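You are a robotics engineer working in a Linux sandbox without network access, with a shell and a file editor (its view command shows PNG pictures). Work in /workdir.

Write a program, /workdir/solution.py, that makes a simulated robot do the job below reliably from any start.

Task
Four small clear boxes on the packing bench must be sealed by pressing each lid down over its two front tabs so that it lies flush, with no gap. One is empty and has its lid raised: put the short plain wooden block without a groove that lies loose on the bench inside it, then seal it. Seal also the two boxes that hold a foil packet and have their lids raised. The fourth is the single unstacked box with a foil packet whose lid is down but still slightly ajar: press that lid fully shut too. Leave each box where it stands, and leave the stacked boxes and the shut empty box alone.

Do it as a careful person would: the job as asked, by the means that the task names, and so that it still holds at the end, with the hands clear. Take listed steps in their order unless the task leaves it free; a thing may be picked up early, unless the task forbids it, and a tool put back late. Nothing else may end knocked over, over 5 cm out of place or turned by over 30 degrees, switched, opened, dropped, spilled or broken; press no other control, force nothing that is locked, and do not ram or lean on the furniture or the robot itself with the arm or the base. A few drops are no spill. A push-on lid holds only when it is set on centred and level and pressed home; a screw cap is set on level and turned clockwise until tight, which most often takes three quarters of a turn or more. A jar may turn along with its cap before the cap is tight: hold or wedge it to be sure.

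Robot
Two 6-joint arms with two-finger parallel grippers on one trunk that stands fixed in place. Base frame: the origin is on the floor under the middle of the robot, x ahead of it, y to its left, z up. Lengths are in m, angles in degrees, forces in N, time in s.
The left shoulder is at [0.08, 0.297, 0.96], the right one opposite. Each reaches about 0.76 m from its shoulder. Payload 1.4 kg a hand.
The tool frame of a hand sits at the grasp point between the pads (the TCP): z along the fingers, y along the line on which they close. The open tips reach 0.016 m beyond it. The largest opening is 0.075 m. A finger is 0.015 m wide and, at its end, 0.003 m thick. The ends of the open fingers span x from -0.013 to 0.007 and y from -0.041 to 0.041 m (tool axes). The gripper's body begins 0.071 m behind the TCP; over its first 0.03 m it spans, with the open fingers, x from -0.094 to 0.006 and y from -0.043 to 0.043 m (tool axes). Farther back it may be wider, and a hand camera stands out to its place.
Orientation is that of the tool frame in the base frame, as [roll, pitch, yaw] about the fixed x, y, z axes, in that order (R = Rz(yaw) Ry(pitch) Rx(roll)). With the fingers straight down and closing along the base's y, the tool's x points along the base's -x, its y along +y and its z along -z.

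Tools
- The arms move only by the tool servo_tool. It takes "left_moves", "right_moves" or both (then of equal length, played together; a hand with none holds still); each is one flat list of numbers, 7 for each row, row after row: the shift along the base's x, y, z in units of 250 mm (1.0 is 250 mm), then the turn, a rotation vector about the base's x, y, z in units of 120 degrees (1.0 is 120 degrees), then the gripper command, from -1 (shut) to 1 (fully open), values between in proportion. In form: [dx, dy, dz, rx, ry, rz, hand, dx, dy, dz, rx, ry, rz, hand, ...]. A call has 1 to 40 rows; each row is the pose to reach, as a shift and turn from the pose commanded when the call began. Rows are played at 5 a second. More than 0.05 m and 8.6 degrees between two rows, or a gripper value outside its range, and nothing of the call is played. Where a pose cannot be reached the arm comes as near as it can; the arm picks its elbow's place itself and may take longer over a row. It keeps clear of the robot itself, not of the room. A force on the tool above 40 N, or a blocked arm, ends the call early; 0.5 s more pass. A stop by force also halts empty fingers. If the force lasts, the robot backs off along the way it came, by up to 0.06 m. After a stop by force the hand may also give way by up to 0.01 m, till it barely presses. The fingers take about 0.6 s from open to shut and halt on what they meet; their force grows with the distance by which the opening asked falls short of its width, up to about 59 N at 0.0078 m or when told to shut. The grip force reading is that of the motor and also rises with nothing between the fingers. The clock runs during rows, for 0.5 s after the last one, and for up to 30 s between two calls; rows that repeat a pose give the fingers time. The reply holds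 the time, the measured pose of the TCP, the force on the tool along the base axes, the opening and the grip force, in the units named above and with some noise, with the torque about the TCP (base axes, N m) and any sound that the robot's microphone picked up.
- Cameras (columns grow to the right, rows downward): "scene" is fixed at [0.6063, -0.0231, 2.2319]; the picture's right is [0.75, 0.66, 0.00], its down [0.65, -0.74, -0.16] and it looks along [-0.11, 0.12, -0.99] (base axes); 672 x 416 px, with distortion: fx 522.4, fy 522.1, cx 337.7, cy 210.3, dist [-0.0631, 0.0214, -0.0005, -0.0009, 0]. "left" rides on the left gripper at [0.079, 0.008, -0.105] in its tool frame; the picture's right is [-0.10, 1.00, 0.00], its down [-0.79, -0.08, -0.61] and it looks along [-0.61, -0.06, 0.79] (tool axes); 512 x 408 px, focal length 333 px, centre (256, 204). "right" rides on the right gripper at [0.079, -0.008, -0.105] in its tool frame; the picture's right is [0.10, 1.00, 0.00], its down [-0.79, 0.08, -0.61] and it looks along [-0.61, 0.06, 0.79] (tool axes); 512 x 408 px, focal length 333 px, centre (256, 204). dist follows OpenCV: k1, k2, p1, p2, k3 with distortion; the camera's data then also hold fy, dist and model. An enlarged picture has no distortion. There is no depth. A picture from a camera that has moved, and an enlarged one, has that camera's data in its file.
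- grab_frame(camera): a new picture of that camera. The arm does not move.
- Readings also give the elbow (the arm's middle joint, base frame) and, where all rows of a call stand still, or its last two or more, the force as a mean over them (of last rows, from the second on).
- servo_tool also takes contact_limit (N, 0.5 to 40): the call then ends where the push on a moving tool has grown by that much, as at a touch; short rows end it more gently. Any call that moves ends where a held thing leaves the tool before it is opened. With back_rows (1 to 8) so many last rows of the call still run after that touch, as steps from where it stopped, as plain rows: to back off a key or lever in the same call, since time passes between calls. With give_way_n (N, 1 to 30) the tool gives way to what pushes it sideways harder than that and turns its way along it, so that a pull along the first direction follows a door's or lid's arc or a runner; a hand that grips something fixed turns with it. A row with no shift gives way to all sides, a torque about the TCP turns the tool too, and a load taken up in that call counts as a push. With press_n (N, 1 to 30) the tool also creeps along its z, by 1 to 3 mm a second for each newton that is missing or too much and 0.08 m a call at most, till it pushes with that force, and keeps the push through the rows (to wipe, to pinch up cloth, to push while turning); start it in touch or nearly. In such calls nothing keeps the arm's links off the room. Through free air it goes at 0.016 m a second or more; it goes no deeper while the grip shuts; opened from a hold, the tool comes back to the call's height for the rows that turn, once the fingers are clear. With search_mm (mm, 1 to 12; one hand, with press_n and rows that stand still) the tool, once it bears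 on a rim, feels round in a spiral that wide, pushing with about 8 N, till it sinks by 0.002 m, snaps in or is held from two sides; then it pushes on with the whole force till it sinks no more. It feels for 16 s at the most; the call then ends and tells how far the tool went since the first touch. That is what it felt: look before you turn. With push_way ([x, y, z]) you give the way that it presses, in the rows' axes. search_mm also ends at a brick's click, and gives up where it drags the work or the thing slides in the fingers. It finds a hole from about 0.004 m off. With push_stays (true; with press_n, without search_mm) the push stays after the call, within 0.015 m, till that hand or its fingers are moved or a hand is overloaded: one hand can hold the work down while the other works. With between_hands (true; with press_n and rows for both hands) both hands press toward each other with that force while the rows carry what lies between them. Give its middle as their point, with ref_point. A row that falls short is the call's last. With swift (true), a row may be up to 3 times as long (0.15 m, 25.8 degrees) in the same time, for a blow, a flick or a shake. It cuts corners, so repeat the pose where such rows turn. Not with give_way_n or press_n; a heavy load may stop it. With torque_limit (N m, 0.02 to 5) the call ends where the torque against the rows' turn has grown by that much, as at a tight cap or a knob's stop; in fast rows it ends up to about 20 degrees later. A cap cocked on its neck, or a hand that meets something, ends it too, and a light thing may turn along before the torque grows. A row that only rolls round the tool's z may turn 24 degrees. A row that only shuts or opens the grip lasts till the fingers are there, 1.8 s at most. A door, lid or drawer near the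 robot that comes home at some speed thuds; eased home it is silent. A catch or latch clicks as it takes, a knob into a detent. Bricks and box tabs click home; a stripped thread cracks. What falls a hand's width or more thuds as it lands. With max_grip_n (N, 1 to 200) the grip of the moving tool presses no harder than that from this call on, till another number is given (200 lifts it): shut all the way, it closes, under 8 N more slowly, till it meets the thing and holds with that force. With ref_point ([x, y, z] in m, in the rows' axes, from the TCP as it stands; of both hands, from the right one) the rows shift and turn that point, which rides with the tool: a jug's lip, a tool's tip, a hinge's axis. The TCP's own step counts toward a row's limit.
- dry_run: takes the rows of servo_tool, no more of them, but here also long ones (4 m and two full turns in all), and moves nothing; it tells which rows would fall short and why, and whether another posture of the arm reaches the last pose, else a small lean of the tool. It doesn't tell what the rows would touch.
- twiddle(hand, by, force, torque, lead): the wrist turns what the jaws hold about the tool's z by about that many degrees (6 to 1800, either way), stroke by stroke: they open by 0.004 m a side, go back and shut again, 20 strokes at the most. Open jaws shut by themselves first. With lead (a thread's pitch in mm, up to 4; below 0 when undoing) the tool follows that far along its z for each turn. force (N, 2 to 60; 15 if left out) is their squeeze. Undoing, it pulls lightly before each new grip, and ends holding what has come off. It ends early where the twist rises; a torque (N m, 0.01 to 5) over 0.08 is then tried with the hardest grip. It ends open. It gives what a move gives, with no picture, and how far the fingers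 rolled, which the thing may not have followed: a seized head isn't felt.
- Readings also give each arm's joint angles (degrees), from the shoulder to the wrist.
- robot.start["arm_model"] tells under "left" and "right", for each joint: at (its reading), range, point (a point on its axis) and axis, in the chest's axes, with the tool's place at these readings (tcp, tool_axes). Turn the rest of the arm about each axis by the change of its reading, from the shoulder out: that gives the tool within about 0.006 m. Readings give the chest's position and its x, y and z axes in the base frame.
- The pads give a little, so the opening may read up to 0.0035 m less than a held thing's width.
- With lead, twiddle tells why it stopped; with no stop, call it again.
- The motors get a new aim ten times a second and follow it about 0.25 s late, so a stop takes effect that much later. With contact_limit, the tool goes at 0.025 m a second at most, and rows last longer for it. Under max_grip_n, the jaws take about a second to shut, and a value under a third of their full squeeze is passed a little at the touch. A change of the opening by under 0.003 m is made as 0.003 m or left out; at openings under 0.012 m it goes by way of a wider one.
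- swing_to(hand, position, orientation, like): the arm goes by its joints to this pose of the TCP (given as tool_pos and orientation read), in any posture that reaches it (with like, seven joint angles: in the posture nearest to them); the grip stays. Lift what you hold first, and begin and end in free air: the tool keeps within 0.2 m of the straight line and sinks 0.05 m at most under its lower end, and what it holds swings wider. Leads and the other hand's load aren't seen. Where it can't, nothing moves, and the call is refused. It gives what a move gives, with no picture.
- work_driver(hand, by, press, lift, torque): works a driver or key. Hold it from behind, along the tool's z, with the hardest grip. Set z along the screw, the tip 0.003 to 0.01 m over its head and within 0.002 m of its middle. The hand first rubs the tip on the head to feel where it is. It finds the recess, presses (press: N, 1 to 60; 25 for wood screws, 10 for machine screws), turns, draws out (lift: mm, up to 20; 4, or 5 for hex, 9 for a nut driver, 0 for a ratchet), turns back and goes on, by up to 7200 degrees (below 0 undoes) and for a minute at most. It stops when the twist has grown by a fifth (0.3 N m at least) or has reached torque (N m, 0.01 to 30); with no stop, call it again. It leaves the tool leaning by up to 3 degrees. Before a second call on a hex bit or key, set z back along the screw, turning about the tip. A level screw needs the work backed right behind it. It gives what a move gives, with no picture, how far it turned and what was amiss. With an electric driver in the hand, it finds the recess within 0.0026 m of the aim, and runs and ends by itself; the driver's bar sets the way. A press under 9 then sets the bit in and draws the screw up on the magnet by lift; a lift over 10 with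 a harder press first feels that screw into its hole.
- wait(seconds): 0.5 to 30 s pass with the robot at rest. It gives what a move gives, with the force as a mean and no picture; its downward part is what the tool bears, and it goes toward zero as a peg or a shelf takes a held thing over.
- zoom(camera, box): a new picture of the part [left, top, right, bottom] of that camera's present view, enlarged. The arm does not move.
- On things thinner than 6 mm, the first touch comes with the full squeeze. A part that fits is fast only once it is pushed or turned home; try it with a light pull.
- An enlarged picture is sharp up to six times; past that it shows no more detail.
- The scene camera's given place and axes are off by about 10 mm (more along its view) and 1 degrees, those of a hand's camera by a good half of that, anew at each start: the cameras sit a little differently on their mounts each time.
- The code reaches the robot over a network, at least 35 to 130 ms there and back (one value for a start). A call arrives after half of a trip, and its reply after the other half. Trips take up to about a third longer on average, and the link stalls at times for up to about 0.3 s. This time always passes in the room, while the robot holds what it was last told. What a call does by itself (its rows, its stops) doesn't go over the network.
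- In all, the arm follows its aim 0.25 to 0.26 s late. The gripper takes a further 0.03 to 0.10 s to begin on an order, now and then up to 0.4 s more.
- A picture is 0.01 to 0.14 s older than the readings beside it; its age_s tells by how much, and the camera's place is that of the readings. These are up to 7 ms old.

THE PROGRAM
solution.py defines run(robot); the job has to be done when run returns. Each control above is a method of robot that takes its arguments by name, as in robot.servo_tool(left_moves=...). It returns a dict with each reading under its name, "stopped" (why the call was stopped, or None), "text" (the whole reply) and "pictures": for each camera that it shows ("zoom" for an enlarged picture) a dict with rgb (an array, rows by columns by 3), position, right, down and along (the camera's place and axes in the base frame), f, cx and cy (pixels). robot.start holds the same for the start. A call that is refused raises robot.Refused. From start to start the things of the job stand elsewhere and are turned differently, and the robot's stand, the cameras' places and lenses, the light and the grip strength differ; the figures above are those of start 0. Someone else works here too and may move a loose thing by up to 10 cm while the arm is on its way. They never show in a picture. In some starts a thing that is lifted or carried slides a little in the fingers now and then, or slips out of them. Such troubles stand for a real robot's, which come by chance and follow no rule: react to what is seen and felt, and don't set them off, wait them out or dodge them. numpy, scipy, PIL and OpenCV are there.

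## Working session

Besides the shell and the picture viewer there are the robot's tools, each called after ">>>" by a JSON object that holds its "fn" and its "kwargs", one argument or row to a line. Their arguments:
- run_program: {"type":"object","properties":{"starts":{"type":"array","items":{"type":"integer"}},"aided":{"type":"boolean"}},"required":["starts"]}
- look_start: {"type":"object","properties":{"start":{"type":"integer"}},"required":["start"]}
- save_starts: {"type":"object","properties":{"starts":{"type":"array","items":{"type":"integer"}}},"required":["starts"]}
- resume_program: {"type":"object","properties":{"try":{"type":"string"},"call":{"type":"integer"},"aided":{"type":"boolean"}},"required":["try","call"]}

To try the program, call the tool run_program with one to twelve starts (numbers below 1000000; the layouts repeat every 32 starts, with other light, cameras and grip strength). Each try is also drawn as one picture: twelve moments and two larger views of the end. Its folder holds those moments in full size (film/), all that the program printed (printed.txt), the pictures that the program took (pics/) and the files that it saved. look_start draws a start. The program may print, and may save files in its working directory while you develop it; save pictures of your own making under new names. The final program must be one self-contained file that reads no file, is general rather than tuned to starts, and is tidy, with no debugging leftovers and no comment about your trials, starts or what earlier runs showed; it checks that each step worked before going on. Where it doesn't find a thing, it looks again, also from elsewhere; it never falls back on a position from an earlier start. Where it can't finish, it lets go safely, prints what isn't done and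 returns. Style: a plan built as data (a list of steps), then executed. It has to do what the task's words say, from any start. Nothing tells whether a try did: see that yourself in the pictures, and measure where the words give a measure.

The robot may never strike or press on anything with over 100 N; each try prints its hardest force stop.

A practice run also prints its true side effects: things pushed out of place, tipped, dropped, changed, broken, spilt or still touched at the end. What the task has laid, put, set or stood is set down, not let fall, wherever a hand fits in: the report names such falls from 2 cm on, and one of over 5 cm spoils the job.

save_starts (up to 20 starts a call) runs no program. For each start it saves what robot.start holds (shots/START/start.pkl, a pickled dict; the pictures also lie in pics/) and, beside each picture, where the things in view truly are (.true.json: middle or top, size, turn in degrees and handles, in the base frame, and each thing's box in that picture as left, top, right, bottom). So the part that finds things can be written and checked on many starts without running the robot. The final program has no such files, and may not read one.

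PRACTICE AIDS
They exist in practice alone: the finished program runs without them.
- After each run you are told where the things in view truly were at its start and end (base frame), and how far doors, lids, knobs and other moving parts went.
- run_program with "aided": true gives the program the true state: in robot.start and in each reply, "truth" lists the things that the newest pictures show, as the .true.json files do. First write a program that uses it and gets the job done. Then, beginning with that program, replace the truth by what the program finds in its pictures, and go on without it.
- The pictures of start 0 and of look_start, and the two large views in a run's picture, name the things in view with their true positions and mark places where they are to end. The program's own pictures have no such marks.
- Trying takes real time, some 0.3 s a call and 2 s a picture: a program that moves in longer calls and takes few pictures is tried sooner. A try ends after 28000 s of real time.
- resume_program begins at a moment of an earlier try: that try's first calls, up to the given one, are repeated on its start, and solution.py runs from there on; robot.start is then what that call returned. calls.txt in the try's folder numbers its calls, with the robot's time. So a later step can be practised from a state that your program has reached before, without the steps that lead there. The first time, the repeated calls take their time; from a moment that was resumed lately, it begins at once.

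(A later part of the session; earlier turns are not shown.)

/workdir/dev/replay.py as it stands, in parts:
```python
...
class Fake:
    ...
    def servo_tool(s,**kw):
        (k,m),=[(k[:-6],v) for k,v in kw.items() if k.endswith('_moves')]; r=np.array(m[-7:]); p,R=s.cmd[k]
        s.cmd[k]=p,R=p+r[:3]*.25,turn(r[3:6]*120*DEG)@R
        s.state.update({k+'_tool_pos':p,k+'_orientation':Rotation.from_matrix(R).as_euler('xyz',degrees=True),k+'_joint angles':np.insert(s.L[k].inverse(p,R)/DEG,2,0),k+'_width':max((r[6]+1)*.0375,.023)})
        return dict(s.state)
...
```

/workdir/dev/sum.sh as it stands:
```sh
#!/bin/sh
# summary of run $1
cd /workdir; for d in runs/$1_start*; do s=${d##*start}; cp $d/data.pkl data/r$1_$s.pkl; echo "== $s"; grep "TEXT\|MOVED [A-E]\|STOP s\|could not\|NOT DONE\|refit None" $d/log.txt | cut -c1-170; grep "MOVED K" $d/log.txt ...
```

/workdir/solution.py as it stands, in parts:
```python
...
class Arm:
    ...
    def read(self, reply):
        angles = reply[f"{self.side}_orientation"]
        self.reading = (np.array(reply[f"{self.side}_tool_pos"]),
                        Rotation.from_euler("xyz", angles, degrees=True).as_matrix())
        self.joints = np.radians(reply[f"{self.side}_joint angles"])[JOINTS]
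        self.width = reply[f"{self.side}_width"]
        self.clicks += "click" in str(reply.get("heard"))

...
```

>>> {"fn": "run_program", "kwargs": {
  "starts": [500064,500028,500029,500005],
  "aided": true
}}

```text
start 500064: the program ran to its end; ended at 273 s after 158 calls; force stops 1, the hardest at 40 N; side effects: none; picture: runs/039_start500064/film.png
truly, at the start (base frame, m): highest block of the red basin middle [0.498, -0.137, 0.771], turned -40.0 degrees; reserve clear box top [0.676, -0.028, 0.763], turned -41.0 degrees; reserve clear box lid middle [0.711, 0.013, 0.841], turned to 85.0 degrees (shut 0.0, open 175.0); top box of the fourth front stack from the left li middle [0.368, 0.288, 0.841], turned to 80.0 degrees (shut 0.0, open 175.0); top box of the third front stack from the left lid middle [0.521, 0.13, 0.841], turned to 80.0 degrees (shut 0.0, open 175.0); single packed box lid middle [0.749, 0.452, 0.801], turned to 3.8 degrees (shut 0.0, open 175.0); boxed foil packet middle [0.338, 0.253, 0.775], turned -41.0 degrees; top box of the fourth front stack from the left middle [0.334, 0.249, 0.773], turned -41.0 degrees; long foil scrap middle [0.324, 0.368, 0.761], its own corners [[0.295, 0.376, 0.76], [0.34, 0.343, 0.76], [0.353, 0.361, 0.76], [0.309, 0.394, 0.76]], 100% lying open; empty clear box lid middle [0.405, 0.439, 0.794], turned to 0.0 degrees (shut 0.0, open 175.0); empty clear box middle [0.405, 0.439, 0.774], turned -132.0 degrees; used foil sheet middle [0.22, 0.481, 0.777], its own corners [[0.145, 0.472, 0.771], [0.248, 0.406, 0.763], [0.288, 0.485, 0.785], [0.198, 0.56, 0.79]], 100% lying open; used foil sheet middle [0.335, 0.548, 0.821], its own corners [[0.311, 0.505, 0.824], [0.371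, 0.543, 0.828], [0.364, 0.599, 0.83], [0.291, 0.546, 0.822]], 100% lying open; crumpled foil wad middle [0.315, 0.511, 0.774], turned 14.0 degrees; teal flowered mat middle [0.513, 0.355, 0.762], its own corners [[0.396, 0.335, 0.762], [0.496, 0.238, 0.762], [0.628, 0.375, 0.762], [0.528, 0.471, 0.762]], 100% lying open; used foil sheet middle [0.344, 0.538, 0.788], its own corners [[0.255, 0.477, 0.792], [0.413, 0.504, 0.77], [0.448, 0.601, 0.789], [0.264, 0.572, 0.801]], 100% lying open
truly, at the end (base frame, m): highest block of the red basin middle [0.681, -0.025, 0.775], turned -38.0 degrees; reserve clear box top [0.674, -0.037, 0.763], turned -39.0 degrees; reserve clear box lid middle [0.673, -0.038, 0.794], turned to -0.0 degrees (shut 0.0, open 175.0); top box of the fourth front stack from the left li middle [0.335, 0.25, 0.794], turned to -0.0 degrees (shut 0.0, open 175.0); top box of the third front stack from the left lid middle [0.489, 0.092, 0.794], turned to -0.0 degrees (shut 0.0, open 175.0); single packed box lid middle [0.76, 0.477, 0.797], turned to -0.0 degrees (shut 0.0, open 175.0); used foil sheet middle [0.125, 0.63, 0.799], its own corners [[0.119, 0.575, 0.799], [0.181, 0.631, 0.805], [0.141, 0.692, 0.788], [0.046, 0.616, 0.796]], 96% lying open; used foil sheet middle [0.229, 0.545, 0.799], its own corners [[0.162, 0.496, 0.771], [0.3, 0.481, 0.803], [0.337, 0.586, 0.807], [0.124, 0.621, 0.814]], 90% lying open; crumpled foil wad middle [0.091, 0.62, 0.772], turned -41.0 degrees; used foil sheet middle [0.138, 0.517, 0.761], its own corners [[0.163, 0.612, 0.776], [0.059, 0.461, 0.737], [0.113, 0.421, 0.747], [0.216, 0.572, 0.788]], 100% lying open; used foil sheet middle [0.254, 0.59, 0.813], its own corners [[0.16, 0.575, 0.805],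 [0.338, 0.552, 0.812], [0.358, 0.611, 0.816], [0.153, 0.637, 0.811]], 99% lying open; used foil sheet middle [0.093, 0.675, 0.786], its own corners [[0.095, 0.618, 0.81], [0.157, 0.676, 0.797], [0.105, 0.76, 0.784], [0.006, 0.666, 0.787]], 92% lying open; used foil sheet middle [0.22, 0.481, 0.777], its own corners [[0.145, 0.472, 0.771], [0.248, 0.406, 0.763], [0.288, 0.485, 0.785], [0.198, 0.56, 0.79]], 100% lying open; long dark foil sheet across the heap's middle middle [0.269, 0.634, 0.819], its own corners [[0.148, 0.633, 0.816], [0.358, 0.569, 0.812], [0.399, 0.641, 0.816], [0.163, 0.697, 0.832]], 92% lying open; used foil sheet middle [0.021, 0.698, 0.782], its own corners [[0.018, 0.756, 0.77], [-0.035, 0.684, 0.795], [0.022, 0.638, 0.781], [0.078, 0.711, 0.767]], 100% lying open; used foil sheet middle [-0.029, 0.703, 0.788], its own corners [[-0.119, 0.686, 0.816], [0.009, 0.641, 0.77], [0.054, 0.722, 0.766], [-0.068, 0.763, 0.775]], 89% lying open
truly, parts that move: reserve clear box lid turns from 0 (shut) to 175 (open) degrees: 85 at the start, -0 to 85 on the way, -0 at the end; top box of the fourth front stack from the left li turns from 0 (shut) to 175 (open) degrees: 80 at the start, -0 to 80 on the way, -0 at the end; top box of the third front stack from the left lid turns from 0 (shut) to 175 (open) degrees: 80 at the start, -0 to 80 on the way, -0 at the end; single packed box lid turns from 0 (shut) to 175 (open) degrees: 3.8 at the start, -0 to 3.8 on the way, -0 at the end; empty clear box lid turns from 0 (shut) to 175 (open) degrees: 0 at the start, 0 to 0 on the way, 0 at the end; stacked clear box lid turns from 0 (shut) to 175 (open) degrees: -0 at the start, -0 to -0 on the way, -0 at the end; stacked clear box lid turns from 0 (shut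) to 175 (open) degrees: -0 at the start, -0 to -0 on the way, -0 at the end; stacked clear box lid turns from 0 (shut) to 175 (open) degrees: -0 at the start, -0 to -0 on the way, -0 at the end
the right arm did not finish its move (stopped in row 5 (right hand): the force on the tool passed its limit at 40 N (the readings are from after the stop); the commanded pose is now the measured one)
END {'E': (-0.0, 8), 'B': (-0.0, 0), 'A': (-0.0, 0), 'C': (-0.0, 28)}
real 354 cpu 41

start 500028: the program ran to its end; ended at 250 s after 153 calls; force stops 2, the hardest at 40 N; side effects: box work was dropped, not set down; picture: runs/039_start500028/film.png
truly, at the start (base frame, m): highest block of the red basin middle [0.201, -0.072, 0.771], turned -83.0 degrees; reserve clear box top [0.359, -0.197, 0.763], turned -89.0 degrees; reserve clear box lid middle [0.413, -0.196, 0.841], turned to 85.0 degrees (shut 0.0, open 175.0); top box of the fourth front stack from the left li middle [0.393, 0.243, 0.841], turned to 80.0 degrees (shut 0.0, open 175.0); top box of the third front stack from the left lid middle [0.376, 0.023, 0.841], turned to 80.0 degrees (shut 0.0, open 175.0); single packed box lid middle [0.767, 0.065, 0.801], turned to 3.8 degrees (shut 0.0, open 175.0); reserve clear box middle [0.357, -0.197, 0.773], turned -89.0 degrees; boxed foil packet middle [0.347, 0.243, 0.775], turned -89.0 degrees; top box of the fourth front stack from the left middle [0.341, 0.243, 0.773], turned -89.0 degrees; boxed foil packet middle [0.324, 0.022, 0.775], turned -89.0 degrees; top box of the third front stack from the left middle [0.324, 0.022, 0.773], turned -89.0 degrees; square foil scrap middle [0.458, -0.168, 0.763], its own corners [[0.47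, -0.15, 0.76], [0.438, -0.159, 0.76], [0.446, -0.186, 0.764], [0.478, -0.177, 0.765]], 100% lying open; loose foil packet middle [0.484, -0.102, 0.771], turned 0.0 degrees; half-round grooved block middle [0.572, -0.265, 0.9], turned 158.0 degrees; long foil scrap middle [0.424, 0.329, 0.761], its own corners [[0.41, 0.355, 0.76], [0.415, 0.3, 0.76], [0.438, 0.302, 0.76], [0.433, 0.357, 0.76]], 100% lying open; grooved block middle [0.585, -0.236, 0.869], turned -1.0 degrees
truly, at the end (base frame, m): highest block of the red basin middle [0.359, -0.2, 0.775], turned -90.0 degrees; reserve clear box top [0.359, -0.197, 0.763], turned -89.0 degrees; reserve clear box lid middle [0.358, -0.197, 0.794], turned to -0.0 degrees (shut 0.0, open 175.0); top box of the fourth front stack from the left li middle [0.342, 0.242, 0.794], turned to -0.0 degrees (shut 0.0, open 175.0); top box of the third front stack from the left lid middle [0.325, 0.022, 0.794], turned to -0.0 degrees (shut 0.0, open 175.0); single packed box lid middle [0.772, 0.103, 0.797], turned to -0.0 degrees (shut 0.0, open 175.0); used foil sheet middle [0.412, 0.567, 0.761], its own corners [[0.5, 0.611, 0.776], [0.318, 0.589, 0.737], [0.324, 0.523, 0.747], [0.505, 0.545, 0.788]], 100% lying open; used foil sheet middle [0.44, 0.481, 0.777], its own corners [[0.383, 0.531, 0.771], [0.402, 0.411, 0.763], [0.487, 0.434, 0.785], [0.484, 0.55, 0.79]], 100% lying open
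truly, parts that move: reserve clear box lid turns from 0 (shut) to 175 (open) degrees: 85 at the start, -0 to 85 on the way, -0 at the end; top box of the fourth front stack from the left li turns from 0 (shut) to 175 (open) degrees: 80 at the start, -0 to 80 on the way, -0 at the end; top box of the third front stack from the left lid turns from 0 (shut) to 175 (open) degrees: 80 at the start, -0 to 80 on the way, -0 at the end; single packed box lid turns from 0 (shut) to 175 (open) degrees: 3.8 at the start, -0 to 3.8 on the way, -0 at the end; empty clear box lid turns from 0 (shut) to 175 (open) degrees: 0 at the start, 0 to 0 on the way, 0 at the end; stacked clear box lid turns from 0 (shut) to 175 (open) degrees: -0 at the start, -0 to -0 on the way, -0 at the end; stacked clear box lid turns from 0 (shut) to 175 (open) degrees: -0 at the start, -0 to -0 on the way, -0 at the end; stacked clear box lid turns from 0 (shut) to 175 (open) degrees: -0 at the start, -0 to -0 on the way, -0 at the end
the right arm did not finish its move (stopped in row 4 (right hand): the force on the tool passed its limit at 40 N (the readings are from after the stop); the commanded pose is now the measured one)
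the right arm did not finish its move (stopped in row 4 (right hand): the force on the tool passed its limit at 40 N (the readings are from after the stop); the commanded pose is now the measured one)
END {'E': (-0.0, 1), 'B': (-0.0, 0), 'A': (-0.0, 0), 'C': (-0.0, 39)}
real 429 cpu 45

start 500029: the program ran to its end; ended at 238 s after 146 calls; force stops 0; side effects: none; picture: runs/039_start500029/film.png
truly, at the start (base frame, m): highest block of the red basin middle [0.219, -0.148, 0.771], turned -95.0 degrees; reserve clear box top [0.316, -0.175, 0.763], turned -97.0 degrees; reserve clear box lid middle [0.37, -0.182, 0.841], turned to 85.0 degrees (shut 0.0, open 175.0); top box of the fourth front stack from the left li middle [0.407, 0.257, 0.841], turned to 80.0 degrees (shut 0.0, open 175.0); top box of the third front stack from the left lid middle [0.361, 0.041, 0.841], turned to 80.0 degrees (shut 0.0, open 175.0); single packed box lid middle [0.755, 0.031, 0.801], turned to 3.8 degrees (shut 0.0, open 175.0); boxed foil packet middle [0.31, 0.047, 0.775], turned -97.0 degrees; top box of the third front stack from the left middle [0.311, 0.047, 0.773], turned -97.0 degrees; reserve clear box middle [0.314, -0.175, 0.773], turned -97.0 degrees; boxed foil packet middle [0.362, 0.262, 0.775], turned -97.0 degrees; top box of the fourth front stack from the left middle [0.356, 0.263, 0.773], turned -97.0 degrees; square foil scrap middle [0.418, -0.159, 0.763], its own corners [[0.433, -0.143, 0.76], [0.399, -0.148, 0.76], [0.403, -0.176, 0.764], [0.437, -0.171, 0.765]], 100% lying open; loose foil packet middle [0.452, -0.098, 0.771], turned -8.0 degrees; half-round grooved block middle [0.518, -0.27, 0.9], turned 150.0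 degrees; long foil scrap middle [0.45, 0.337, 0.761], its own corners [[0.44, 0.365, 0.76], [0.437, 0.311, 0.76], [0.46, 0.309, 0.76], [0.462, 0.364, 0.76]], 100% lying open; teal flowered mat middle [0.544, 0.173, 0.762], its own corners [[0.461, 0.259, 0.762], [0.437, 0.123, 0.762], [0.625, 0.089, 0.762], [0.649, 0.226, 0.762]], 100% lying open
truly, at the end (base frame, m): highest block of the red basin middle [0.318, -0.178, 0.775], turned -97.0 degrees; reserve clear box top [0.316, -0.175, 0.763], turned -97.0 degrees; reserve clear box lid middle [0.315, -0.175, 0.794], turned to -0.0 degrees (shut 0.0, open 175.0); top box of the fourth front stack from the left li middle [0.357, 0.263, 0.794], turned to -0.0 degrees (shut 0.0, open 175.0); top box of the third front stack from the left lid middle [0.311, 0.047, 0.794], turned to -0.0 degrees (shut 0.0, open 175.0); single packed box lid middle [0.76, 0.031, 0.797], turned to -0.0 degrees (shut 0.0, open 175.0)
truly, parts that move: reserve clear box lid turns from 0 (shut) to 175 (open) degrees: 85 at the start, -0 to 85 on the way, -0 at the end; top box of the fourth front stack from the left li turns from 0 (shut) to 175 (open) degrees: 80 at the start, -0 to 80 on the way, -0 at the end; top box of the third front stack from the left lid turns from 0 (shut) to 175 (open) degrees: 80 at the start, -0 to 80 on the way, -0 at the end; single packed box lid turns from 0 (shut) to 175 (open) degrees: 3.8 at the start, -0 to 3.8 on the way, -0 at the end; empty clear box lid turns from 0 (shut) to 175 (open) degrees: 0 at the start, 0 to 0 on the way, 0 at the end; stacked clear box lid turns from 0 (shut) to 175 (open) degrees: -0 at the start, -0 to -0 on the way, -0 at the end; stacked clear box lid turns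 from 0 (shut) to 175 (open) degrees: -0 at the start, -0 to -0 on the way, -0 at the end; stacked clear box lid turns from 0 (shut) to 175 (open) degrees: -0 at the start, -0 to -0 on the way, -0 at the end
END {'E': (-0.0, 1), 'B': (-0.0, 1), 'A': (-0.0, 0), 'C': (-0.0, 5)}
real 311 cpu 45

start 500005: the program ran to its end; ended at 261 s after 152 calls; force stops 0; side effects: none; picture: runs/039_start500005/film.png
truly, at the start (base frame, m): highest block of the red basin middle [0.228, -0.191, 0.771], turned 71.0 degrees; reserve clear box top [0.369, -0.18, 0.763], turned -90.0 degrees; reserve clear box lid middle [0.423, -0.181, 0.841], turned to 85.0 degrees (shut 0.0, open 175.0); top box of the fourth front stack from the left li middle [0.411, 0.259, 0.841], turned to 80.0 degrees (shut 0.0, open 175.0); top box of the third front stack from the left lid middle [0.39, 0.039, 0.841], turned to 80.0 degrees (shut 0.0, open 175.0); single packed box lid middle [0.782, 0.074, 0.801], turned to 3.8 degrees (shut 0.0, open 175.0); boxed foil packet middle [0.365, 0.26, 0.775], turned -90.0 degrees; boxed foil packet middle [0.338, 0.04, 0.775], turned -90.0 degrees; top box of the fourth front stack from the left middle [0.36, 0.26, 0.773], turned -90.0 degrees; reserve clear box middle [0.367, -0.18, 0.773], turned -90.0 degrees; top box of the third front stack from the left middle [0.339, 0.04, 0.773], turned -90.0 degrees; square foil scrap middle [0.468, -0.153, 0.763], its own corners [[0.481, -0.136, 0.76], [0.448, -0.144, 0.76], [0.455, -0.172, 0.764], [0.488, -0.163, 0.765]], 100% lying open; loose foil packet middle [0.496, -0.088, 0.771], turned -1.0 degrees; long foil scrap middle [0.445, 0.344, 0.761], its own corners [[0.432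, 0.371, 0.76], [0.435, 0.316, 0.76], [0.458, 0.317, 0.76], [0.454, 0.372, 0.76]], 100% lying open; teal flowered mat middle [0.556, 0.191, 0.762], its own corners [[0.465, 0.268, 0.762], [0.456, 0.129, 0.762], [0.646, 0.116, 0.762], [0.655, 0.255, 0.762]], 100% lying open; half-round grooved block middle [0.58, -0.253, 0.9], turned 156.0 degrees
truly, at the end (base frame, m): highest block of the red basin middle [0.381, -0.179, 0.775], turned 91.0 degrees; reserve clear box top [0.369, -0.181, 0.763], turned -90.0 degrees; reserve clear box lid middle [0.368, -0.181, 0.794], turned to -0.0 degrees (shut 0.0, open 175.0); top box of the fourth front stack from the left li middle [0.361, 0.26, 0.794], turned to -0.0 degrees (shut 0.0, open 175.0); top box of the third front stack from the left lid middle [0.339, 0.04, 0.794], turned to -0.0 degrees (shut 0.0, open 175.0); single packed box lid middle [0.79, 0.074, 0.797], turned to -0.0 degrees (shut 0.0, open 175.0)
truly, parts that move: reserve clear box lid turns from 0 (shut) to 175 (open) degrees: 85 at the start, -0 to 85 on the way, -0 at the end; top box of the fourth front stack from the left li turns from 0 (shut) to 175 (open) degrees: 80 at the start, -0 to 80 on the way, -0 at the end; top box of the third front stack from the left lid turns from 0 (shut) to 175 (open) degrees: 80 at the start, -0 to 80 on the way, -0 at the end; single packed box lid turns from 0 (shut) to 175 (open) degrees: 3.8 at the start, -0 to 3.8 on the way, -0 at the end; empty clear box lid turns from 0 (shut) to 175 (open) degrees: 0 at the start, 0 to 0 on the way, 0 at the end; stacked clear box lid turns from 0 (shut) to 175 (open) degrees: -0 at the start, -0 to -0 on the way, -0 at the end; stacked clear box lid turns from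 0 (shut) to 175 (open) degrees: -0 at the start, -0 to -0 on the way, -0 at the end; stacked clear box lid turns from 0 (shut) to 175 (open) degrees: -0 at the start, -0 to -0 on the way, -0 at the end
END {'E': (-0.0, 0), 'B': (-0.0, 0), 'A': (-0.0, 0), 'C': (-0.0, 8)}
real 318 cpu 45
```

```bash
cd /workdir && grep stayed runs/039_*/log.txt; dev/sum.sh 039; tail -50 runs/039_start500028/log.txt | cut -c1-260
```

```text
runs/039_start500005/log.txt:112.7 stayed False 1.16 [-1 -2 35]
runs/039_start500005/log.txt:118.0 stayed False 1.04 [-2 -1 22]
runs/039_start500005/log.txt:123.3 stayed False 1.13 [-2 -1 23]
runs/039_start500005/log.txt:128.7 stayed False 0.99 [-1 -1 21]
runs/039_start500005/log.txt:134.1 stayed False 1.08 [-1  0 24]
runs/039_start500005/log.txt:188.6 stayed True 0.60 [-3  0 35]
runs/039_start500005/log.txt:230.1 stayed True 0.41 [ 0  1 36]
runs/039_start500005/log.txt:251.1 stayed True 0.67 [-1  1 33]
runs/039_start500028/log.txt: 96.1 stayed True 0.87 [-2 -1 33]
runs/039_start500028/log.txt:136.7 stayed True 0.46 [-2 -2 31]
runs/039_start500028/log.txt:186.4 stayed True 0.53 [ 2  0 35]
runs/039_start500028/log.txt:213.8 stayed False 1.05 [ 0  2 23]
runs/039_start500028/log.txt:219.2 stayed False 3.01 [-4  0  3]
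runs/039_start500028/log.txt:224.6 stayed False 2.03 [-3  1  7]
runs/039_start500028/log.txt:230.2 stayed False 2.84 [-2  1  6]
runs/039_start500028/log.txt:235.6 stayed False 5.04 [-3  1  5]
runs/039_start500029/log.txt: 93.9 stayed True 0.59 [-3 -1 36]
runs/039_start500029/log.txt:131.1 stayed True 0.57 [ 1  0 34]
runs/039_start500029/log.txt:180.2 stayed True 0.48 [-2  0 37]
runs/039_start500029/log.txt:200.5 stayed False 0.93 [ 2  1 39]
runs/039_start500029/log.txt:206.4 stayed False 2.41 [-2  0 12]
runs/039_start500029/log.txt:211.7 stayed False 1.36 [-1  0 14]
runs/039_start500029/log.txt:217.8 stayed False 1.66 [-3  0 12]
runs/039_start500029/log.txt:223.2 stayed False 0.99 [ 0  0 19]
runs/039_start500064/log.txt:117.8 stayed False 1.72 [-4 -1 31]
runs/039_start500064/log.txt:124.0 stayed False 1.21 [ 2  1 30]
runs/039_start500064/log.txt:130.3 stayed False 1.35 [-2  0 26]
runs/039_start500064/log.txt:136.1 stayed False 1.28 [-1 -3 31]
runs/039_start500064/log.txt:141.8 stayed False 1.05 [ 3 -1 39]
runs/039_start500064/log.txt:196.2 stayed True 0.53 [-4  3 32]
runs/039_start500064/log.txt:236.1 stayed True 0.29 [-2  3 36]
runs/039_start500064/log.txt:264.6 stayed True 0.54 [-3  4 27]
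== 500005
249.6    MOVED C [ 7 -1  0] z 0.79
46.6:0.773 47.8:0.81 51.7:0.827 53.5:0.821 55.2:0.81 56.3:0.795 57.5:0.78 59.1:0.775 61.2:0.775 
E 0.35(0.003) E 0.37(-0.001) E 0.30(0.064) A 0.33(0.000) A 0.30(0.051) B 0.34(0.000) B 0.32(0.051) C 0.28(0.054) 
E:3.8 E:-0.0 A:3.8 A:3.1 A:-0.0 B:3.8 B:-0.0 C:-0.0 pushes 4
== 500028
 94.8    HEARD click STOP stopped in row 4 (right hand): the force on the tool passed its limit at 40 N (the readings are from after the stop); the commanded pose is now 
135.5    HEARD click STOP stopped in row 4 (right hand): the force on the tool passed its limit at 40 N (the readings are from after the stop); the commanded pose is now 
205.6    MOVED C [ 9 -1  0] z 0.79
208.9    MOVED C [1 4 0] z 0.79
212.6    MOVED C [-1  3  0] z 0.79
213.8    MOVED C [-6  1  9] z 0.799
215.0    MOVED C [ 4 -3 -3] z 0.796
216.6    MOVED C [-4 -3 -5] z 0.791
218.2    MOVED C [5 3 7] z 0.798
219.2    MOVED C [-7  2 -2] z 0.796
220.4    MOVED C [ 5 -2 -2] z 0.794
222.0    MOVED C [-6 -2  1] z 0.795
223.5    MOVED C [ 6  2 -3] z 0.792
224.6    MOVED C [-5  2  3] z 0.795
226.0    MOVED C [ 5 -2  2] z 0.797
227.6    MOVED C [-5 -3 -5] z 0.792
229.1    MOVED C [6 2 4] z 0.796
230.2    MOVED C [-5  1  1] z 0.797
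231.4    MOVED C [ 3 -1  0] z 0.797
233.0    MOVED C [-6 -3  1] z 0.798
234.5    MOVED C [ 7  2 -2] z 0.796
235.6    MOVED C [-5  2  0] z 0.796
236.8    MOVED C [ 4 -1 -2] z 0.794
238.3    MOVED C [-4 -3 -2] z 0.792
239.9    MOVED C [7 2 0] z 0.792
242.3    MOVED C [ -4   4 115] z 0.907
249.7    MOVED C [   1   33 -117] z 0.79
41.8:0.774 43.0:0.81 47.0:0.82 49.9:0.821 51.6:0.809 52.7:0.796 53.9:0.78 55.3:0.775 
E 0.42(-0.001) E 0.46(-0.006) E 0.35(0.059) B 0.37(-0.001) B 0.30(0.061) A 0.31(0.000) A 0.29(0.047) C 0.26(0.050) 
E:3.8 E:2.9 E:-0.0 B:3.8 B:-0.0 A:3.8 A:2.9 A:-0.0 C:-0.0 pushes 4
== 500029
199.0    MOVED C [ 5 -1  0] z 0.79
40.5:0.773 41.7:0.817 44.8:0.822 46.5:0.822 48.2:0.81 49.4:0.793 50.6:0.781 52.1:0.775 
E 0.40(-0.002) E 0.41(-0.002) E 0.31(0.068) B 0.34(0.000) B 0.30(0.058) A 0.37(0.000) A 0.29(0.054) C 0.30(0.054) 
E:3.8 E:3.0 E:-0.0 B:3.8 B:-0.0 A:3.8 A:-0.0 C:-0.0 pushes 4
== 500064
116.4    HEARD click STOP stopped in row 5 (right hand): the force on the tool passed its limit at 40 N (the readings are from after the stop); the commanded pose is now 
127.7    MOVED E [-1 -4  0] z 0.787
133.5    MOVED E [-2 -3  0] z 0.787
253.7    MOVED C [4 3 0] z 0.79
256.4    MOVED C [ 2 14  0] z 0.79
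259.8    MOVED C [ 4 11  0] z 0.79
264.6    MOVED C [ 1 -2 -3] z 0.787
39.1:0.811 44.3:0.828 46.1:0.823 47.8:0.812 49.0:0.799 50.1:0.782 51.7:0.775 127.7:0.775 139.3:0.775 
E 0.44(-0.002) E 0.46(-0.006) E 0.43(-0.006) E 0.38(0.055) B 0.43(-0.000) B 0.32(0.060) A 0.35(-0.003) A 0.29(0.055) C 0.32(0.033) 
E:3.8 E:-0.0 B:3.8 B:2.8 B:-0.0 A:3.8 A:2.9 A:-0.0 C:-0.0 pushes 5
183.2    LID A 3.8 -> 2.9
183.2   edge left [0.304 0.245 0.814] off [1 1 4] [ 0.1 -0.2 -0. ] tilt 0 lag [ 0.2  0.4  0.9 -0.6  0.5  0.4] F [-0.7, 0.6, 5.7]
185.0    LID A 2.9 -> -0.0
185.0    HEARD click STOP None
185.0   push tip [304 245 799] q [  2.4  10.4 134.2  31.2  87.9  79.9] lag [ 0.  -0.1  0.6  0.2  0.3  0.1] F [-0.3, 0.1, -1.0] [-0.0, -0.0, -0.0, 3.8]
186.4 stayed True 0.53 [ 2  0 35]
186.4 >> done: press home the lid of the second open box
192.6 fit C tint 0.050 0.26 d [14 -2  9] [-0.3  0.3 -1.1] lid 3.8 dist 0.34 dep 59
192.6   insp left err (array([-4,  5,  2]), 0.2, 3.8) dq [-0.4  0.9  1.7  2.1  2.1  0.2] [-3 -4  8] mount [-1  5  1]
198.8 shift [2 0 0]
200.6   edge left [0.733 0.073 0.836] off [1 1 2] [ 0.4 -0.  -0. ] tilt 47 lag [ 0.4 -1.1  3.5 -1.6  0.6  0.7] F [-8.7, 3.0, 0.6]
201.6   edge left [0.733 0.073 0.823] off [3 0 9] [-0.2 -1.1  0.1] tilt 47 lag [ 0.4 -0.6  2.7 -1.3  0.4  0.8] F [-0.4, 0.1, 1.6]
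202.8   edge left [0.733 0.073 0.813] off [2 0 7] [-0.4 -1.2  0.2] tilt 47 lag [0.4 0.4 1.2 0.2 0.2 0.6] F [-5.8, 1.5, 2.1]
205.6    MOVED C [ 9 -1  0] z 0.79
205.6   push tip [757  71 809] q [ 17.9  79.4  31.6  14.6  99.8 104.9] lag [ 0.1 -1.3  2.6  2.4  0.  -0.2] F [-1.2, 0.2, 0.7] [-0.0, -0.0, -0.0, 3.4]
208.9    MOVED C [1 4 0] z 0.79
208.9   push tip [754  73 809] q [ 17.8  79.3  30.9  16.6  99.9 104.9] lag [ 0.2 -1.2  3.3  0.4 -0.1 -0.2] F [-9.4, 3.1, 1.8] [-0.0, -0.0, -0.0, 3.6]
212.6    MOVED C [-1  3  0] z 0.79
212.6    LID C 3.6 -> -0.0
212.6    HEARD click STOP None
212.6   push tip [755  74 806] q [ 17.6  81.6  26.1  20.1  99.4 104.9] lag [ 0.4 -3.5  8.1 -3.1  0.4 -0.2] F [2.5, -0.3, 0.5] [-0.0, -0.0, -0.0, -0.0]
213.8    MOVED C [-6  1  9] z 0.799
213.8 stayed False 1.05 [ 0  2 23]
215.0    MOVED C [ 4 -3 -3] z 0.796
216.6    MOVED C [-4 -3 -5] z 0.791
218.2    MOVED C [5 3 7] z 0.798
219.2    MOVED C [-7  2 -2] z 0.796
219.2 stayed False 3.01 [-4  0  3]
220.4    MOVED C [ 5 -2 -2] z 0.794
222.0    MOVED C [-6 -2  1] z 0.795
223.5    MOVED C [ 6  2 -3] z 0.792
224.6    MOVED C [-5  2  3] z 0.795
224.6 stayed False 2.03 [-3  1  7]
226.0    MOVED C [ 5 -2  2] z 0.797
227.6    MOVED C [-5 -3 -5] z 0.792
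229.1    MOVED C [6 2 4] z 0.796
230.2    MOVED C [-5  1  1] z 0.797
230.2 stayed False 2.84 [-2  1  6]
231.4    MOVED C [ 3 -1  0] z 0.797
233.0    MOVED C [-6 -3  1] z 0.798
234.5    MOVED C [ 7  2 -2] z 0.796
235.6    MOVED C [-5  2  0] z 0.796
235.6 stayed False 5.04 [-3  1  5]
236.8    MOVED C [ 4 -1 -2] z 0.794
238.3    MOVED C [-4 -3 -2] z 0.792
239.9    MOVED C [7 2 0] z 0.792
239.9 >> done: press home the lid of the ajar box
242.3    MOVED C [ -4   4 115] z 0.907
249.7    MOVED C [   1   33 -117] z 0.79
249.7 >> done: clear the hands
```

```bash
cd /workdir && cat dev/peek.py; for d in runs/03[2-8]_*; do echo == $d; cut -c1-200 $d/printed.txt | head -14; done; grep -n "" runs/039_start500028/calls.txt | sed -n '112,128p' | cut -c1-120
```

```text
import numpy as np, cv2
def run(robot):
    s=robot.start
    for k in s:
        if any(w in k for w in ('tool_pos','orientation','joint','_force','width','heard','stopped')): print(k,s[k])
    p=robot.grab_frame(camera='scene')['pictures']['scene']
    side=min(('left','right'),key=lambda h:s[h+'_tool_pos'][2])
    q=(np.array(s[side+'_tool_pos'])-p['position'])@np.column_stack([p['right'],p['down'],p['along']])
    u,v=p['cx']+p['f']*q[0]/q[2],p['cy']+p['f']*q[1]/q[2]
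    u,v=np.clip(u,100,572),np.clip(v,62,354)
    z=robot.zoom(camera='scene',box=[int(u-100),int(v-62),int(u+100),int(v+62)])['pictures']['zoom']['rgb']
    h=robot.grab_frame(camera=side)['pictures'][side]['rgb']
    cv2.imwrite('peek.png',np.hstack([np.array(z,np.uint8)[:400],np.array(h,np.uint8)[:400]])[...,::-1])
== runs/032_start500064
stopped None
left_tool_pos [0.6201, -0.0174, 0.841]
left_orientation [-158.2, 48.7, -179.7]
left_force [0.6, 0.6, 2.4]
left_width 0.0
left_grip_force 44.9
left_joint angles [28.4, 56.9, 0.0, 66.1, 4.8, 90.6, 18.5]
right_tool_pos [0.0778, -0.5494, 1.0598]
right_orientation [-179.9, 19.8, 93.9]
right_force [1.2, -2.5, 2.0]
right_width 0.0749
right_grip_force 0.0
right_joint angles [-85.8, -10.7, 0.0, 95.6, 75.2, 90.3, 0.3]
left joints allow a turn about the tool's z of [140.0, -100.0]
== runs/033_start500064
stopped None
left_tool_pos [0.7307, 0.1154, 0.8339]
left_orientation [-157.8, 51.3, -179.5]
left_force [2.5, -0.7, 0.9]
left_width 0.0
left_grip_force 44.9
left_joint angles [12.0, 78.5, 0.0, 26.2, 21.7, 77.7, 7.9]
right_tool_pos [0.0778, -0.5494, 1.0598]
right_orientation [-179.9, 19.8, 93.9]
right_force [1.2, -2.6, 2.0]
right_width 0.0749
right_grip_force 0.0
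right_joint angles [-85.8, -10.7, 0.0, 95.6, 75.2, 90.3, 0.3]
left joints allow a turn about the tool's z of [120.0, -110.0]
== runs/034_start500028
stopped None
left_tool_pos [0.754, 0.0617, 0.8437]
left_orientation [-126.0, -6.0, -91.2]
left_force [7.5, -1.4, -0.4]
left_width 0.0
left_grip_force 38.7
left_joint angles [17.9, 79.1, 0.0, 31.4, 15.9, 99.9, 104.7]
right_tool_pos [0.0994, -0.5323, 1.0594]
right_orientation [180.0, 19.2, 96.2]
right_force [0.3, -3.3, 1.5]
right_width 0.075
right_grip_force 0.0
right_joint angles [-80.2, -13.1, 0.0, 97.4, 76.5, 91.2, 3.4]
left joints allow a turn about the tool's z of [10.0, -10.0]
== runs/035_start500028
stopped None
left_tool_pos [0.7548, 0.0631, 0.8402]
left_orientation [-127.4, -6.1, -91.1]
left_force [9.9, -2.5, -0.5]
left_width 0.0
left_grip_force 39.0
left_joint angles [17.7, 81.9, 0.0, 25.5, 20.3, 99.5, 104.9]
right_tool_pos [0.0994, -0.5322, 1.0594]
right_orientation [180.0, 19.2, 96.2]
right_force [0.2, -3.3, 1.6]
right_width 0.075
right_grip_force 0.0
right_joint angles [-80.2, -13.1, 0.0, 97.4, 76.5, 91.2, 3.4]
left joints allow a turn about the tool's z of [0.0, -10.0]
== runs/036_start500028
stopped None
left_tool_pos [0.7456, 0.0666, 0.9721]
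left_orientation [-123.3, -7.5, -91.8]
left_force [12.6, -3.7, -0.8]
left_width 0.0
left_grip_force 39.6
left_joint angles [17.6, 67.5, 0.0, 27.9, 28.0, 99.1, 104.9]
right_tool_pos [0.0994, -0.5322, 1.0594]
right_orientation [180.0, 19.2, 96.2]
right_force [0.2, -3.3, 1.6]
right_width 0.075
right_grip_force 0.0
right_joint angles [-80.2, -13.1, 0.0, 97.4, 76.5, 91.2, 3.4]
left joints allow a turn about the tool's z of [0.0, -10.0]
== runs/037_start500028
start 208.3 [0.7548, 0.0631, 0.8402] 0.0 ([0.775, 0.07, 0.797], 0.79) click 
up 209.4 [0.7529, 0.0635, 0.8413] 0.0 ([0.774, 0.071, 0.798], 0.791)  
up 210.4 [0.7485, 0.0646, 0.8437] 0.0 ([0.769, 0.072, 0.8], 0.792)  
up 211.5 [0.746, 0.0648, 0.8452] 0.0 ([0.766, 0.072, 0.801], 0.794)  
wait 212.5 [0.746, 0.0648, 0.8453] 0.0 ([0.766, 0.072, 0.801], 0.794)  
open 213.8 [0.7467, 0.0644, 0.8486] 0.0099 ([0.762, 0.072, 0.801], 0.794)  
wait 214.8 [0.7467, 0.0644, 0.8486] 0.0099 ([0.762, 0.072, 0.801], 0.794)  
wait 215.9 [0.7467, 0.0644, 0.8486] 0.0099 ([0.762, 0.072, 0.801], 0.794)  
open 217.0 [0.7482, 0.0619, 0.8611] 0.026 ([0.759, 0.068, 0.807], 0.801)  
wait 218.0 [0.7478, 0.0619, 0.8604] 0.026 ([0.758, 0.068, 0.807], 0.8)  
shut 219.3 [0.7475, 0.0624, 0.867] 0.0 ([0.759, 0.074, 0.797], 0.791)  
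up 220.4 [0.745, 0.0636, 0.8675] 0.0 ([0.759, 0.074, 0.797], 0.791)  
== runs/038_start500028
start [0.7548, 0.0631, 0.8402] 0.0 ([0.775, 0.07, 0.797], 0.79) click 
up [0.7512, 0.0632, 0.8422] 0.0 ([0.771, 0.071, 0.798], 0.791)  
up [0.7452, 0.0652, 0.857] 0.0 ([0.763, 0.073, 0.81], 0.797)  
down [0.7478, 0.0638, 0.8448] 0.0 ([0.768, 0.071, 0.801], 0.792)  
open [0.7514, 0.0623, 0.8516] 0.026 ([0.763, 0.069, 0.799], 0.792)  
shut [0.7486, 0.0618, 0.8482] 0.0 ([0.769, 0.069, 0.804], 0.794)  
up [0.7433, 0.0636, 0.8536] 0.0 ([0.761, 0.071, 0.807], 0.795)  
down [0.7453, 0.0627, 0.8427] 0.0 ([0.766, 0.069, 0.8], 0.791)  
open [0.7484, 0.0612, 0.8555] 0.026 ([0.761, 0.066, 0.804], 0.797)  
shut [0.747, 0.0615, 0.8547] 0.0 ([0.769, 0.076, 0.797], 0.79)  
up [0.7423, 0.0633, 0.8573] 0.0 ([0.769, 0.076, 0.797], 0.79)  
112:112 192.8 s zoom
113:113 196.6 s servo_tool
114:114 198.8 s servo_tool
115:115 198.9 s grab_frame
116:116 200.6 s servo_tool
117:117 201.6 s servo_tool
118:118 202.8 s servo_tool
119:119 205.6 s servo_tool
120:120 208.9 s servo_tool
121:121 212.6 s servo_tool
122:122 212.6 s grab_frame
123:123 213.8 s servo_tool
124:124 213.9 s grab_frame
125:125 215.0 s servo_tool
126:126 216.6 s servo_tool
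127:127 218.2 s servo_tool
128:128 218.2 s grab_frame
```

```bash
cd /workdir && cat > dev/e8.py <<'EOF'
import numpy as np
from scipy.spatial.transform import Rotation
SEQ=%s
def run(robot):
    S=dict(r=robot.start,g=-1.0)
    def T():
        t=[t for t in S['r'].get('truth',[]) if t['name']=='single packed box lid']
        return t[0] if t else None
    def show(tag):
        r=S['r']; t=T(); print(tag,[int(1000*v) for v in r['left_tool_pos']],[int(v) for v in r['left_orientation']],t and (t['centre'],t['pivot'][2]),r.get('heard') or '',(r['stopped'] or '')[:30])
    def axes(): return Rotation.from_euler('xyz',S['r']['left_orientation'],degrees=True).as_matrix()
    def go(d=(0,0,0),rv=(0,0,0),w=None,n=3,pause=1):
        if w is not None: S['g']=2*w/.075-1
        n=max(n,int(np.linalg.norm(rv)/8)+1); rows=[]
        for k in list(range(1,n+1))+[n]*pause: rows+=[*(np.array(d)*k/n/.25),*(np.array(rv)*k/n/120),S['g']]
        S['r']=robot.servo_tool(left_moves=[float(v) for v in rows],ref_point=(axes()[:,2]*.016).tolist())
    show('start')
    for m in SEQ:
        A=axes()
        if m=='roll':
            go(rv=-45*A[:,2]); show('rolled'); go(rv=45*A[:,2])
        if m=='tilt':
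            a=np.cross(A[:,2],[0,0,1]); a/=np.linalg.norm(a); go(rv=20*a); show('tilted'); go(rv=-20*a)
        go((0,0,.045)); show(m+' up')
        if m=='open':
            go(w=.075,n=1,pause=3); show('opened'); go(w=0,n=1,pause=3); show('shut')
        if T()['centre'][2]<.7985: print('FREE after',m); break
        go((0,0,-.045)); show('down')
EOF
python3 - <<'EOF'
open('/workdir/solution.py','w').write(open('/workdir/dev/e8.py').read()%repr(['open','open','roll','tilt']))
EOF
```

```text
(no output)
```

>>> {"fn": "resume_program", "kwargs": {
  "try": "039_start500028",
  "call": 121,
  "aided": true
}}

```text
start 500028: the program ran to its end; ended at 218 s after 3 calls; force stops 2, the hardest at 40 N; side effects: none; picture: runs/040_start500028/film.png
truly, at the start (base frame, m): highest block of the red basin middle [0.201, -0.072, 0.771], turned -83.0 degrees; reserve clear box top [0.359, -0.197, 0.763], turned -89.0 degrees; reserve clear box lid middle [0.413, -0.196, 0.841], turned to 85.0 degrees (shut 0.0, open 175.0); top box of the fourth front stack from the left li middle [0.393, 0.243, 0.841], turned to 80.0 degrees (shut 0.0, open 175.0); top box of the third front stack from the left lid middle [0.376, 0.023, 0.841], turned to 80.0 degrees (shut 0.0, open 175.0); single packed box lid middle [0.767, 0.065, 0.801], turned to 3.8 degrees (shut 0.0, open 175.0); reserve clear box middle [0.357, -0.197, 0.773], turned -89.0 degrees; boxed foil packet middle [0.347, 0.243, 0.775], turned -89.0 degrees; top box of the fourth front stack from the left middle [0.341, 0.243, 0.773], turned -89.0 degrees; boxed foil packet middle [0.324, 0.022, 0.775], turned -89.0 degrees; top box of the third front stack from the left middle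 [0.324, 0.022, 0.773], turned -89.0 degrees; square foil scrap middle [0.458, -0.168, 0.763], its own corners [[0.47, -0.15, 0.76], [0.438, -0.159, 0.76], [0.446, -0.186, 0.764], [0.478, -0.177, 0.765]], 100% lying open; loose foil packet middle [0.484, -0.102, 0.771], turned 0.0 degrees; half-round grooved block middle [0.572, -0.265, 0.9], turned 158.0 degrees; long foil scrap middle [0.424, 0.329, 0.761], its own corners [[0.41, 0.355, 0.76], [0.415, 0.3, 0.76], [0.438, 0.302, 0.76], [0.433, 0.357, 0.76]], 100% lying open; grooved block middle [0.585, -0.236, 0.869], turned -1.0 degrees
truly, at the end (base frame, m): highest block of the red basin middle [0.359, -0.2, 0.775], turned -90.0 degrees; reserve clear box top [0.359, -0.197, 0.763], turned -89.0 degrees; reserve clear box lid middle [0.358, -0.197, 0.794], turned to -0.0 degrees (shut 0.0, open 175.0); top box of the fourth front stack from the left li middle [0.342, 0.242, 0.794], turned to -0.0 degrees (shut 0.0, open 175.0); top box of the third front stack from the left lid middle [0.325, 0.022, 0.794], turned to -0.0 degrees (shut 0.0, open 175.0); single packed box lid middle [0.761, 0.071, 0.797], turned to -0.0 degrees (shut 0.0, open 175.0); single box's foil packet middle [0.767, 0.071, 0.779], turned -91.0 degrees; single packed box middle [0.76, 0.071, 0.777], turned -91.0 degrees; leaf print mat middle [0.718, 0.093, 0.762], its own corners [[0.659, 0.19, 0.762], [0.637, 0.016, 0.762], [0.772, 0.0, 0.762], [0.796, 0.171, 0.762]], 100% lying open; stacked clear box lid middle [0.949, 0.145, 0.829], turned to -0.0 degrees (shut 0.0, open 175.0); blue flowered mat middle [0.54, 0.028, 0.762], its own corners [[0.45, 0.106, 0.762], [0.444, -0.039, 0.762], [0.628, -0.048, 0.762], [0.634, 0.097,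 0.762]], 100% lying open; stacked clear box lid middle [0.949, -0.015, 0.829], turned to -0.0 degrees (shut 0.0, open 175.0); stacked clear box middle [0.948, 0.145, 0.809], turned -90.0 degrees; stacked clear box lid middle [0.949, 0.145, 0.794], turned to -0.0 degrees (shut 0.0, open 175.0); boxed foil packet middle [0.953, 0.145, 0.811], turned -90.0 degrees; boxed foil packet middle [0.95, -0.015, 0.811], turned -89.0 degrees
truly, parts that move: reserve clear box lid turns from 0 (shut) to 175 (open) degrees: 85 at the start, -0 to 85 on the way, -0 at the end; top box of the fourth front stack from the left li turns from 0 (shut) to 175 (open) degrees: 80 at the start, -0 to 80 on the way, -0 at the end; top box of the third front stack from the left lid turns from 0 (shut) to 175 (open) degrees: 80 at the start, -0 to 80 on the way, -0 at the end; single packed box lid turns from 0 (shut) to 175 (open) degrees: 3.8 at the start, -0 to 3.8 on the way, -0 at the end; empty clear box lid turns from 0 (shut) to 175 (open) degrees: 0 at the start, 0 to 0 on the way, 0 at the end; stacked clear box lid turns from 0 (shut) to 175 (open) degrees: -0 at the start, -0 to -0 on the way, -0 at the end; stacked clear box lid turns from 0 (shut) to 175 (open) degrees: -0 at the start, -0 to -0 on the way, -0 at the end; stacked clear box lid turns from 0 (shut) to 175 (open) degrees: -0 at the start, -0 to -0 on the way, -0 at the end
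start [754, 64, 840] [-127, -6, -91] ([0.776, 0.069, 0.798], 0.79) click 
open up [745, 66, 851] [-130, -5, -90] ([0.765, 0.071, 0.805], 0.795)  
opened [749, 64, 876] [-128, -5, -91] ([0.761, 0.071, 0.797], 0.791)  
shut [749, 64, 880] [-128, -5, -91] ([0.761, 0.071, 0.797], 0.791)  
FREE after open
```

```bash
cd /workdir && python3 - <<'EOF'
s=open('dev/e8.py').read()
a=s.index("    for m in SEQ:")
s=s[:a]+'''    for m in SEQ:
        if m[0]=='up': go((0,0,m[1]))
        if m[0]=='w': go(w=m[1],n=1,pause=3)
        if m[0]=='roll': go(rv=m[1]*axes()[:,2])
        show(str(m))
'''
open('dev/e8.py','w').write(s)
open('solution.py','w').write(s%repr([('up',.065),('w',.075),('up',.03),('w',0)]))
EOF
```

```text
(no output)
```

>>> {"fn": "resume_program", "kwargs": {
  "try": "039_start500028",
  "call": 121,
  "aided": true
}}

```text
start 500028: the program ran to its end; ended at 218 s after 4 calls; force stops 0; side effects: none; picture: runs/041_start500028/film.png
truly, at the start (base frame, m): highest block of the red basin middle [0.201, -0.072, 0.771], turned -83.0 degrees; reserve clear box top [0.359, -0.197, 0.763], turned -89.0 degrees; reserve clear box lid middle [0.413, -0.196, 0.841], turned to 85.0 degrees (shut 0.0, open 175.0); top box of the fourth front stack from the left li middle [0.393, 0.243, 0.841], turned to 80.0 degrees (shut 0.0, open 175.0); top box of the third front stack from the left lid middle [0.376, 0.023, 0.841], turned to 80.0 degrees (shut 0.0, open 175.0); single packed box lid middle [0.767, 0.065, 0.801], turned to 3.8 degrees (shut 0.0, open 175.0); reserve clear box middle [0.357, -0.197, 0.773], turned -89.0 degrees; boxed foil packet middle [0.347, 0.243, 0.775], turned -89.0 degrees; top box of the fourth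 front stack from the left middle [0.341, 0.243, 0.773], turned -89.0 degrees; boxed foil packet middle [0.324, 0.022, 0.775], turned -89.0 degrees; top box of the third front stack from the left middle [0.324, 0.022, 0.773], turned -89.0 degrees; square foil scrap middle [0.458, -0.168, 0.763], its own corners [[0.47, -0.15, 0.76], [0.438, -0.159, 0.76], [0.446, -0.186, 0.764], [0.478, -0.177, 0.765]], 100% lying open; loose foil packet middle [0.484, -0.102, 0.771], turned 0.0 degrees; half-round grooved block middle [0.572, -0.265, 0.9], turned 158.0 degrees; long foil scrap middle [0.424, 0.329, 0.761], its own corners [[0.41, 0.355, 0.76], [0.415, 0.3, 0.76], [0.438, 0.302, 0.76], [0.433, 0.357, 0.76]], 100% lying open; grooved block middle [0.585, -0.236, 0.869], turned -1.0 degrees
truly, at the end (base frame, m): highest block of the red basin middle [0.359, -0.2, 0.775], turned -90.0 degrees; reserve clear box top [0.359, -0.197, 0.763], turned -89.0 degrees; reserve clear box lid middle [0.358, -0.197, 0.794], turned to -0.0 degrees (shut 0.0, open 175.0); top box of the fourth front stack from the left li middle [0.342, 0.242, 0.794], turned to -0.0 degrees (shut 0.0, open 175.0); top box of the third front stack from the left lid middle [0.325, 0.022, 0.794], turned to -0.0 degrees (shut 0.0, open 175.0); single packed box lid middle [0.745, 0.08, 0.797], turned to -0.0 degrees (shut 0.0, open 175.0); single box's foil packet middle [0.755, 0.078, 0.779], turned -89.0 degrees; single packed box middle [0.745, 0.08, 0.777], turned -89.0 degrees; leaf print mat middle [0.718, 0.093, 0.762], its own corners [[0.658, 0.19, 0.762], [0.637, 0.016, 0.762], [0.775, -0.002, 0.762], [0.796, 0.172, 0.762]], 100% lying open; blue flowered mat middle [0.54, 0.028, 0.762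], its own corners [[0.45, 0.106, 0.762], [0.444, -0.039, 0.762], [0.628, -0.048, 0.762], [0.634, 0.097, 0.762]], 100% lying open; stacked clear box lid middle [0.949, 0.145, 0.829], turned to -0.0 degrees (shut 0.0, open 175.0); stacked clear box lid middle [0.949, -0.015, 0.829], turned to -0.0 degrees (shut 0.0, open 175.0); stacked clear box middle [0.948, 0.145, 0.809], turned -90.0 degrees; boxed foil packet middle [0.953, 0.145, 0.811], turned -90.0 degrees; stacked clear box lid middle [0.949, 0.145, 0.794], turned to -0.0 degrees (shut 0.0, open 175.0); boxed foil packet middle [0.95, -0.015, 0.811], turned -89.0 degrees
truly, parts that move: reserve clear box lid turns from 0 (shut) to 175 (open) degrees: 85 at the start, -0 to 85 on the way, -0 at the end; top box of the fourth front stack from the left li turns from 0 (shut) to 175 (open) degrees: 80 at the start, -0 to 80 on the way, -0 at the end; top box of the third front stack from the left lid turns from 0 (shut) to 175 (open) degrees: 80 at the start, -0 to 80 on the way, -0 at the end; single packed box lid turns from 0 (shut) to 175 (open) degrees: 3.8 at the start, -0 to 3.8 on the way, -0 at the end; stacked clear box lid turns from 0 (shut) to 175 (open) degrees: -0 at the start, -0 to -0 on the way, -0 at the end; stacked clear box lid turns from 0 (shut) to 175 (open) degrees: -0 at the start, -0 to -0 on the way, -0 at the end; stacked clear box lid turns from 0 (shut) to 175 (open) degrees: -0 at the start, -0 to -0 on the way, -0 at the end; stacked clear box lid turns from 0 (shut) to 175 (open) degrees: -0 at the start, -0 to -0 on the way, -0 at the end
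start [754, 64, 840] [-127, -6, -91] ([0.776, 0.069, 0.798], 0.79) click 
('up', 0.065) [743, 66, 867] [-131, -4, -90] ([0.76, 0.073, 0.819], 0.802)  
('w', 0.075) [746, 65, 881] [-129, -5, -91] ([0.745, 0.08, 0.797], 0.791)  
('up', 0.03) [744, 65, 886] [-130, -5, -91] ([0.745, 0.08, 0.797], 0.791)  
('w', 0) [744, 65, 887] [-130, -5, -91] ([0.745, 0.08, 0.797], 0.791)
```

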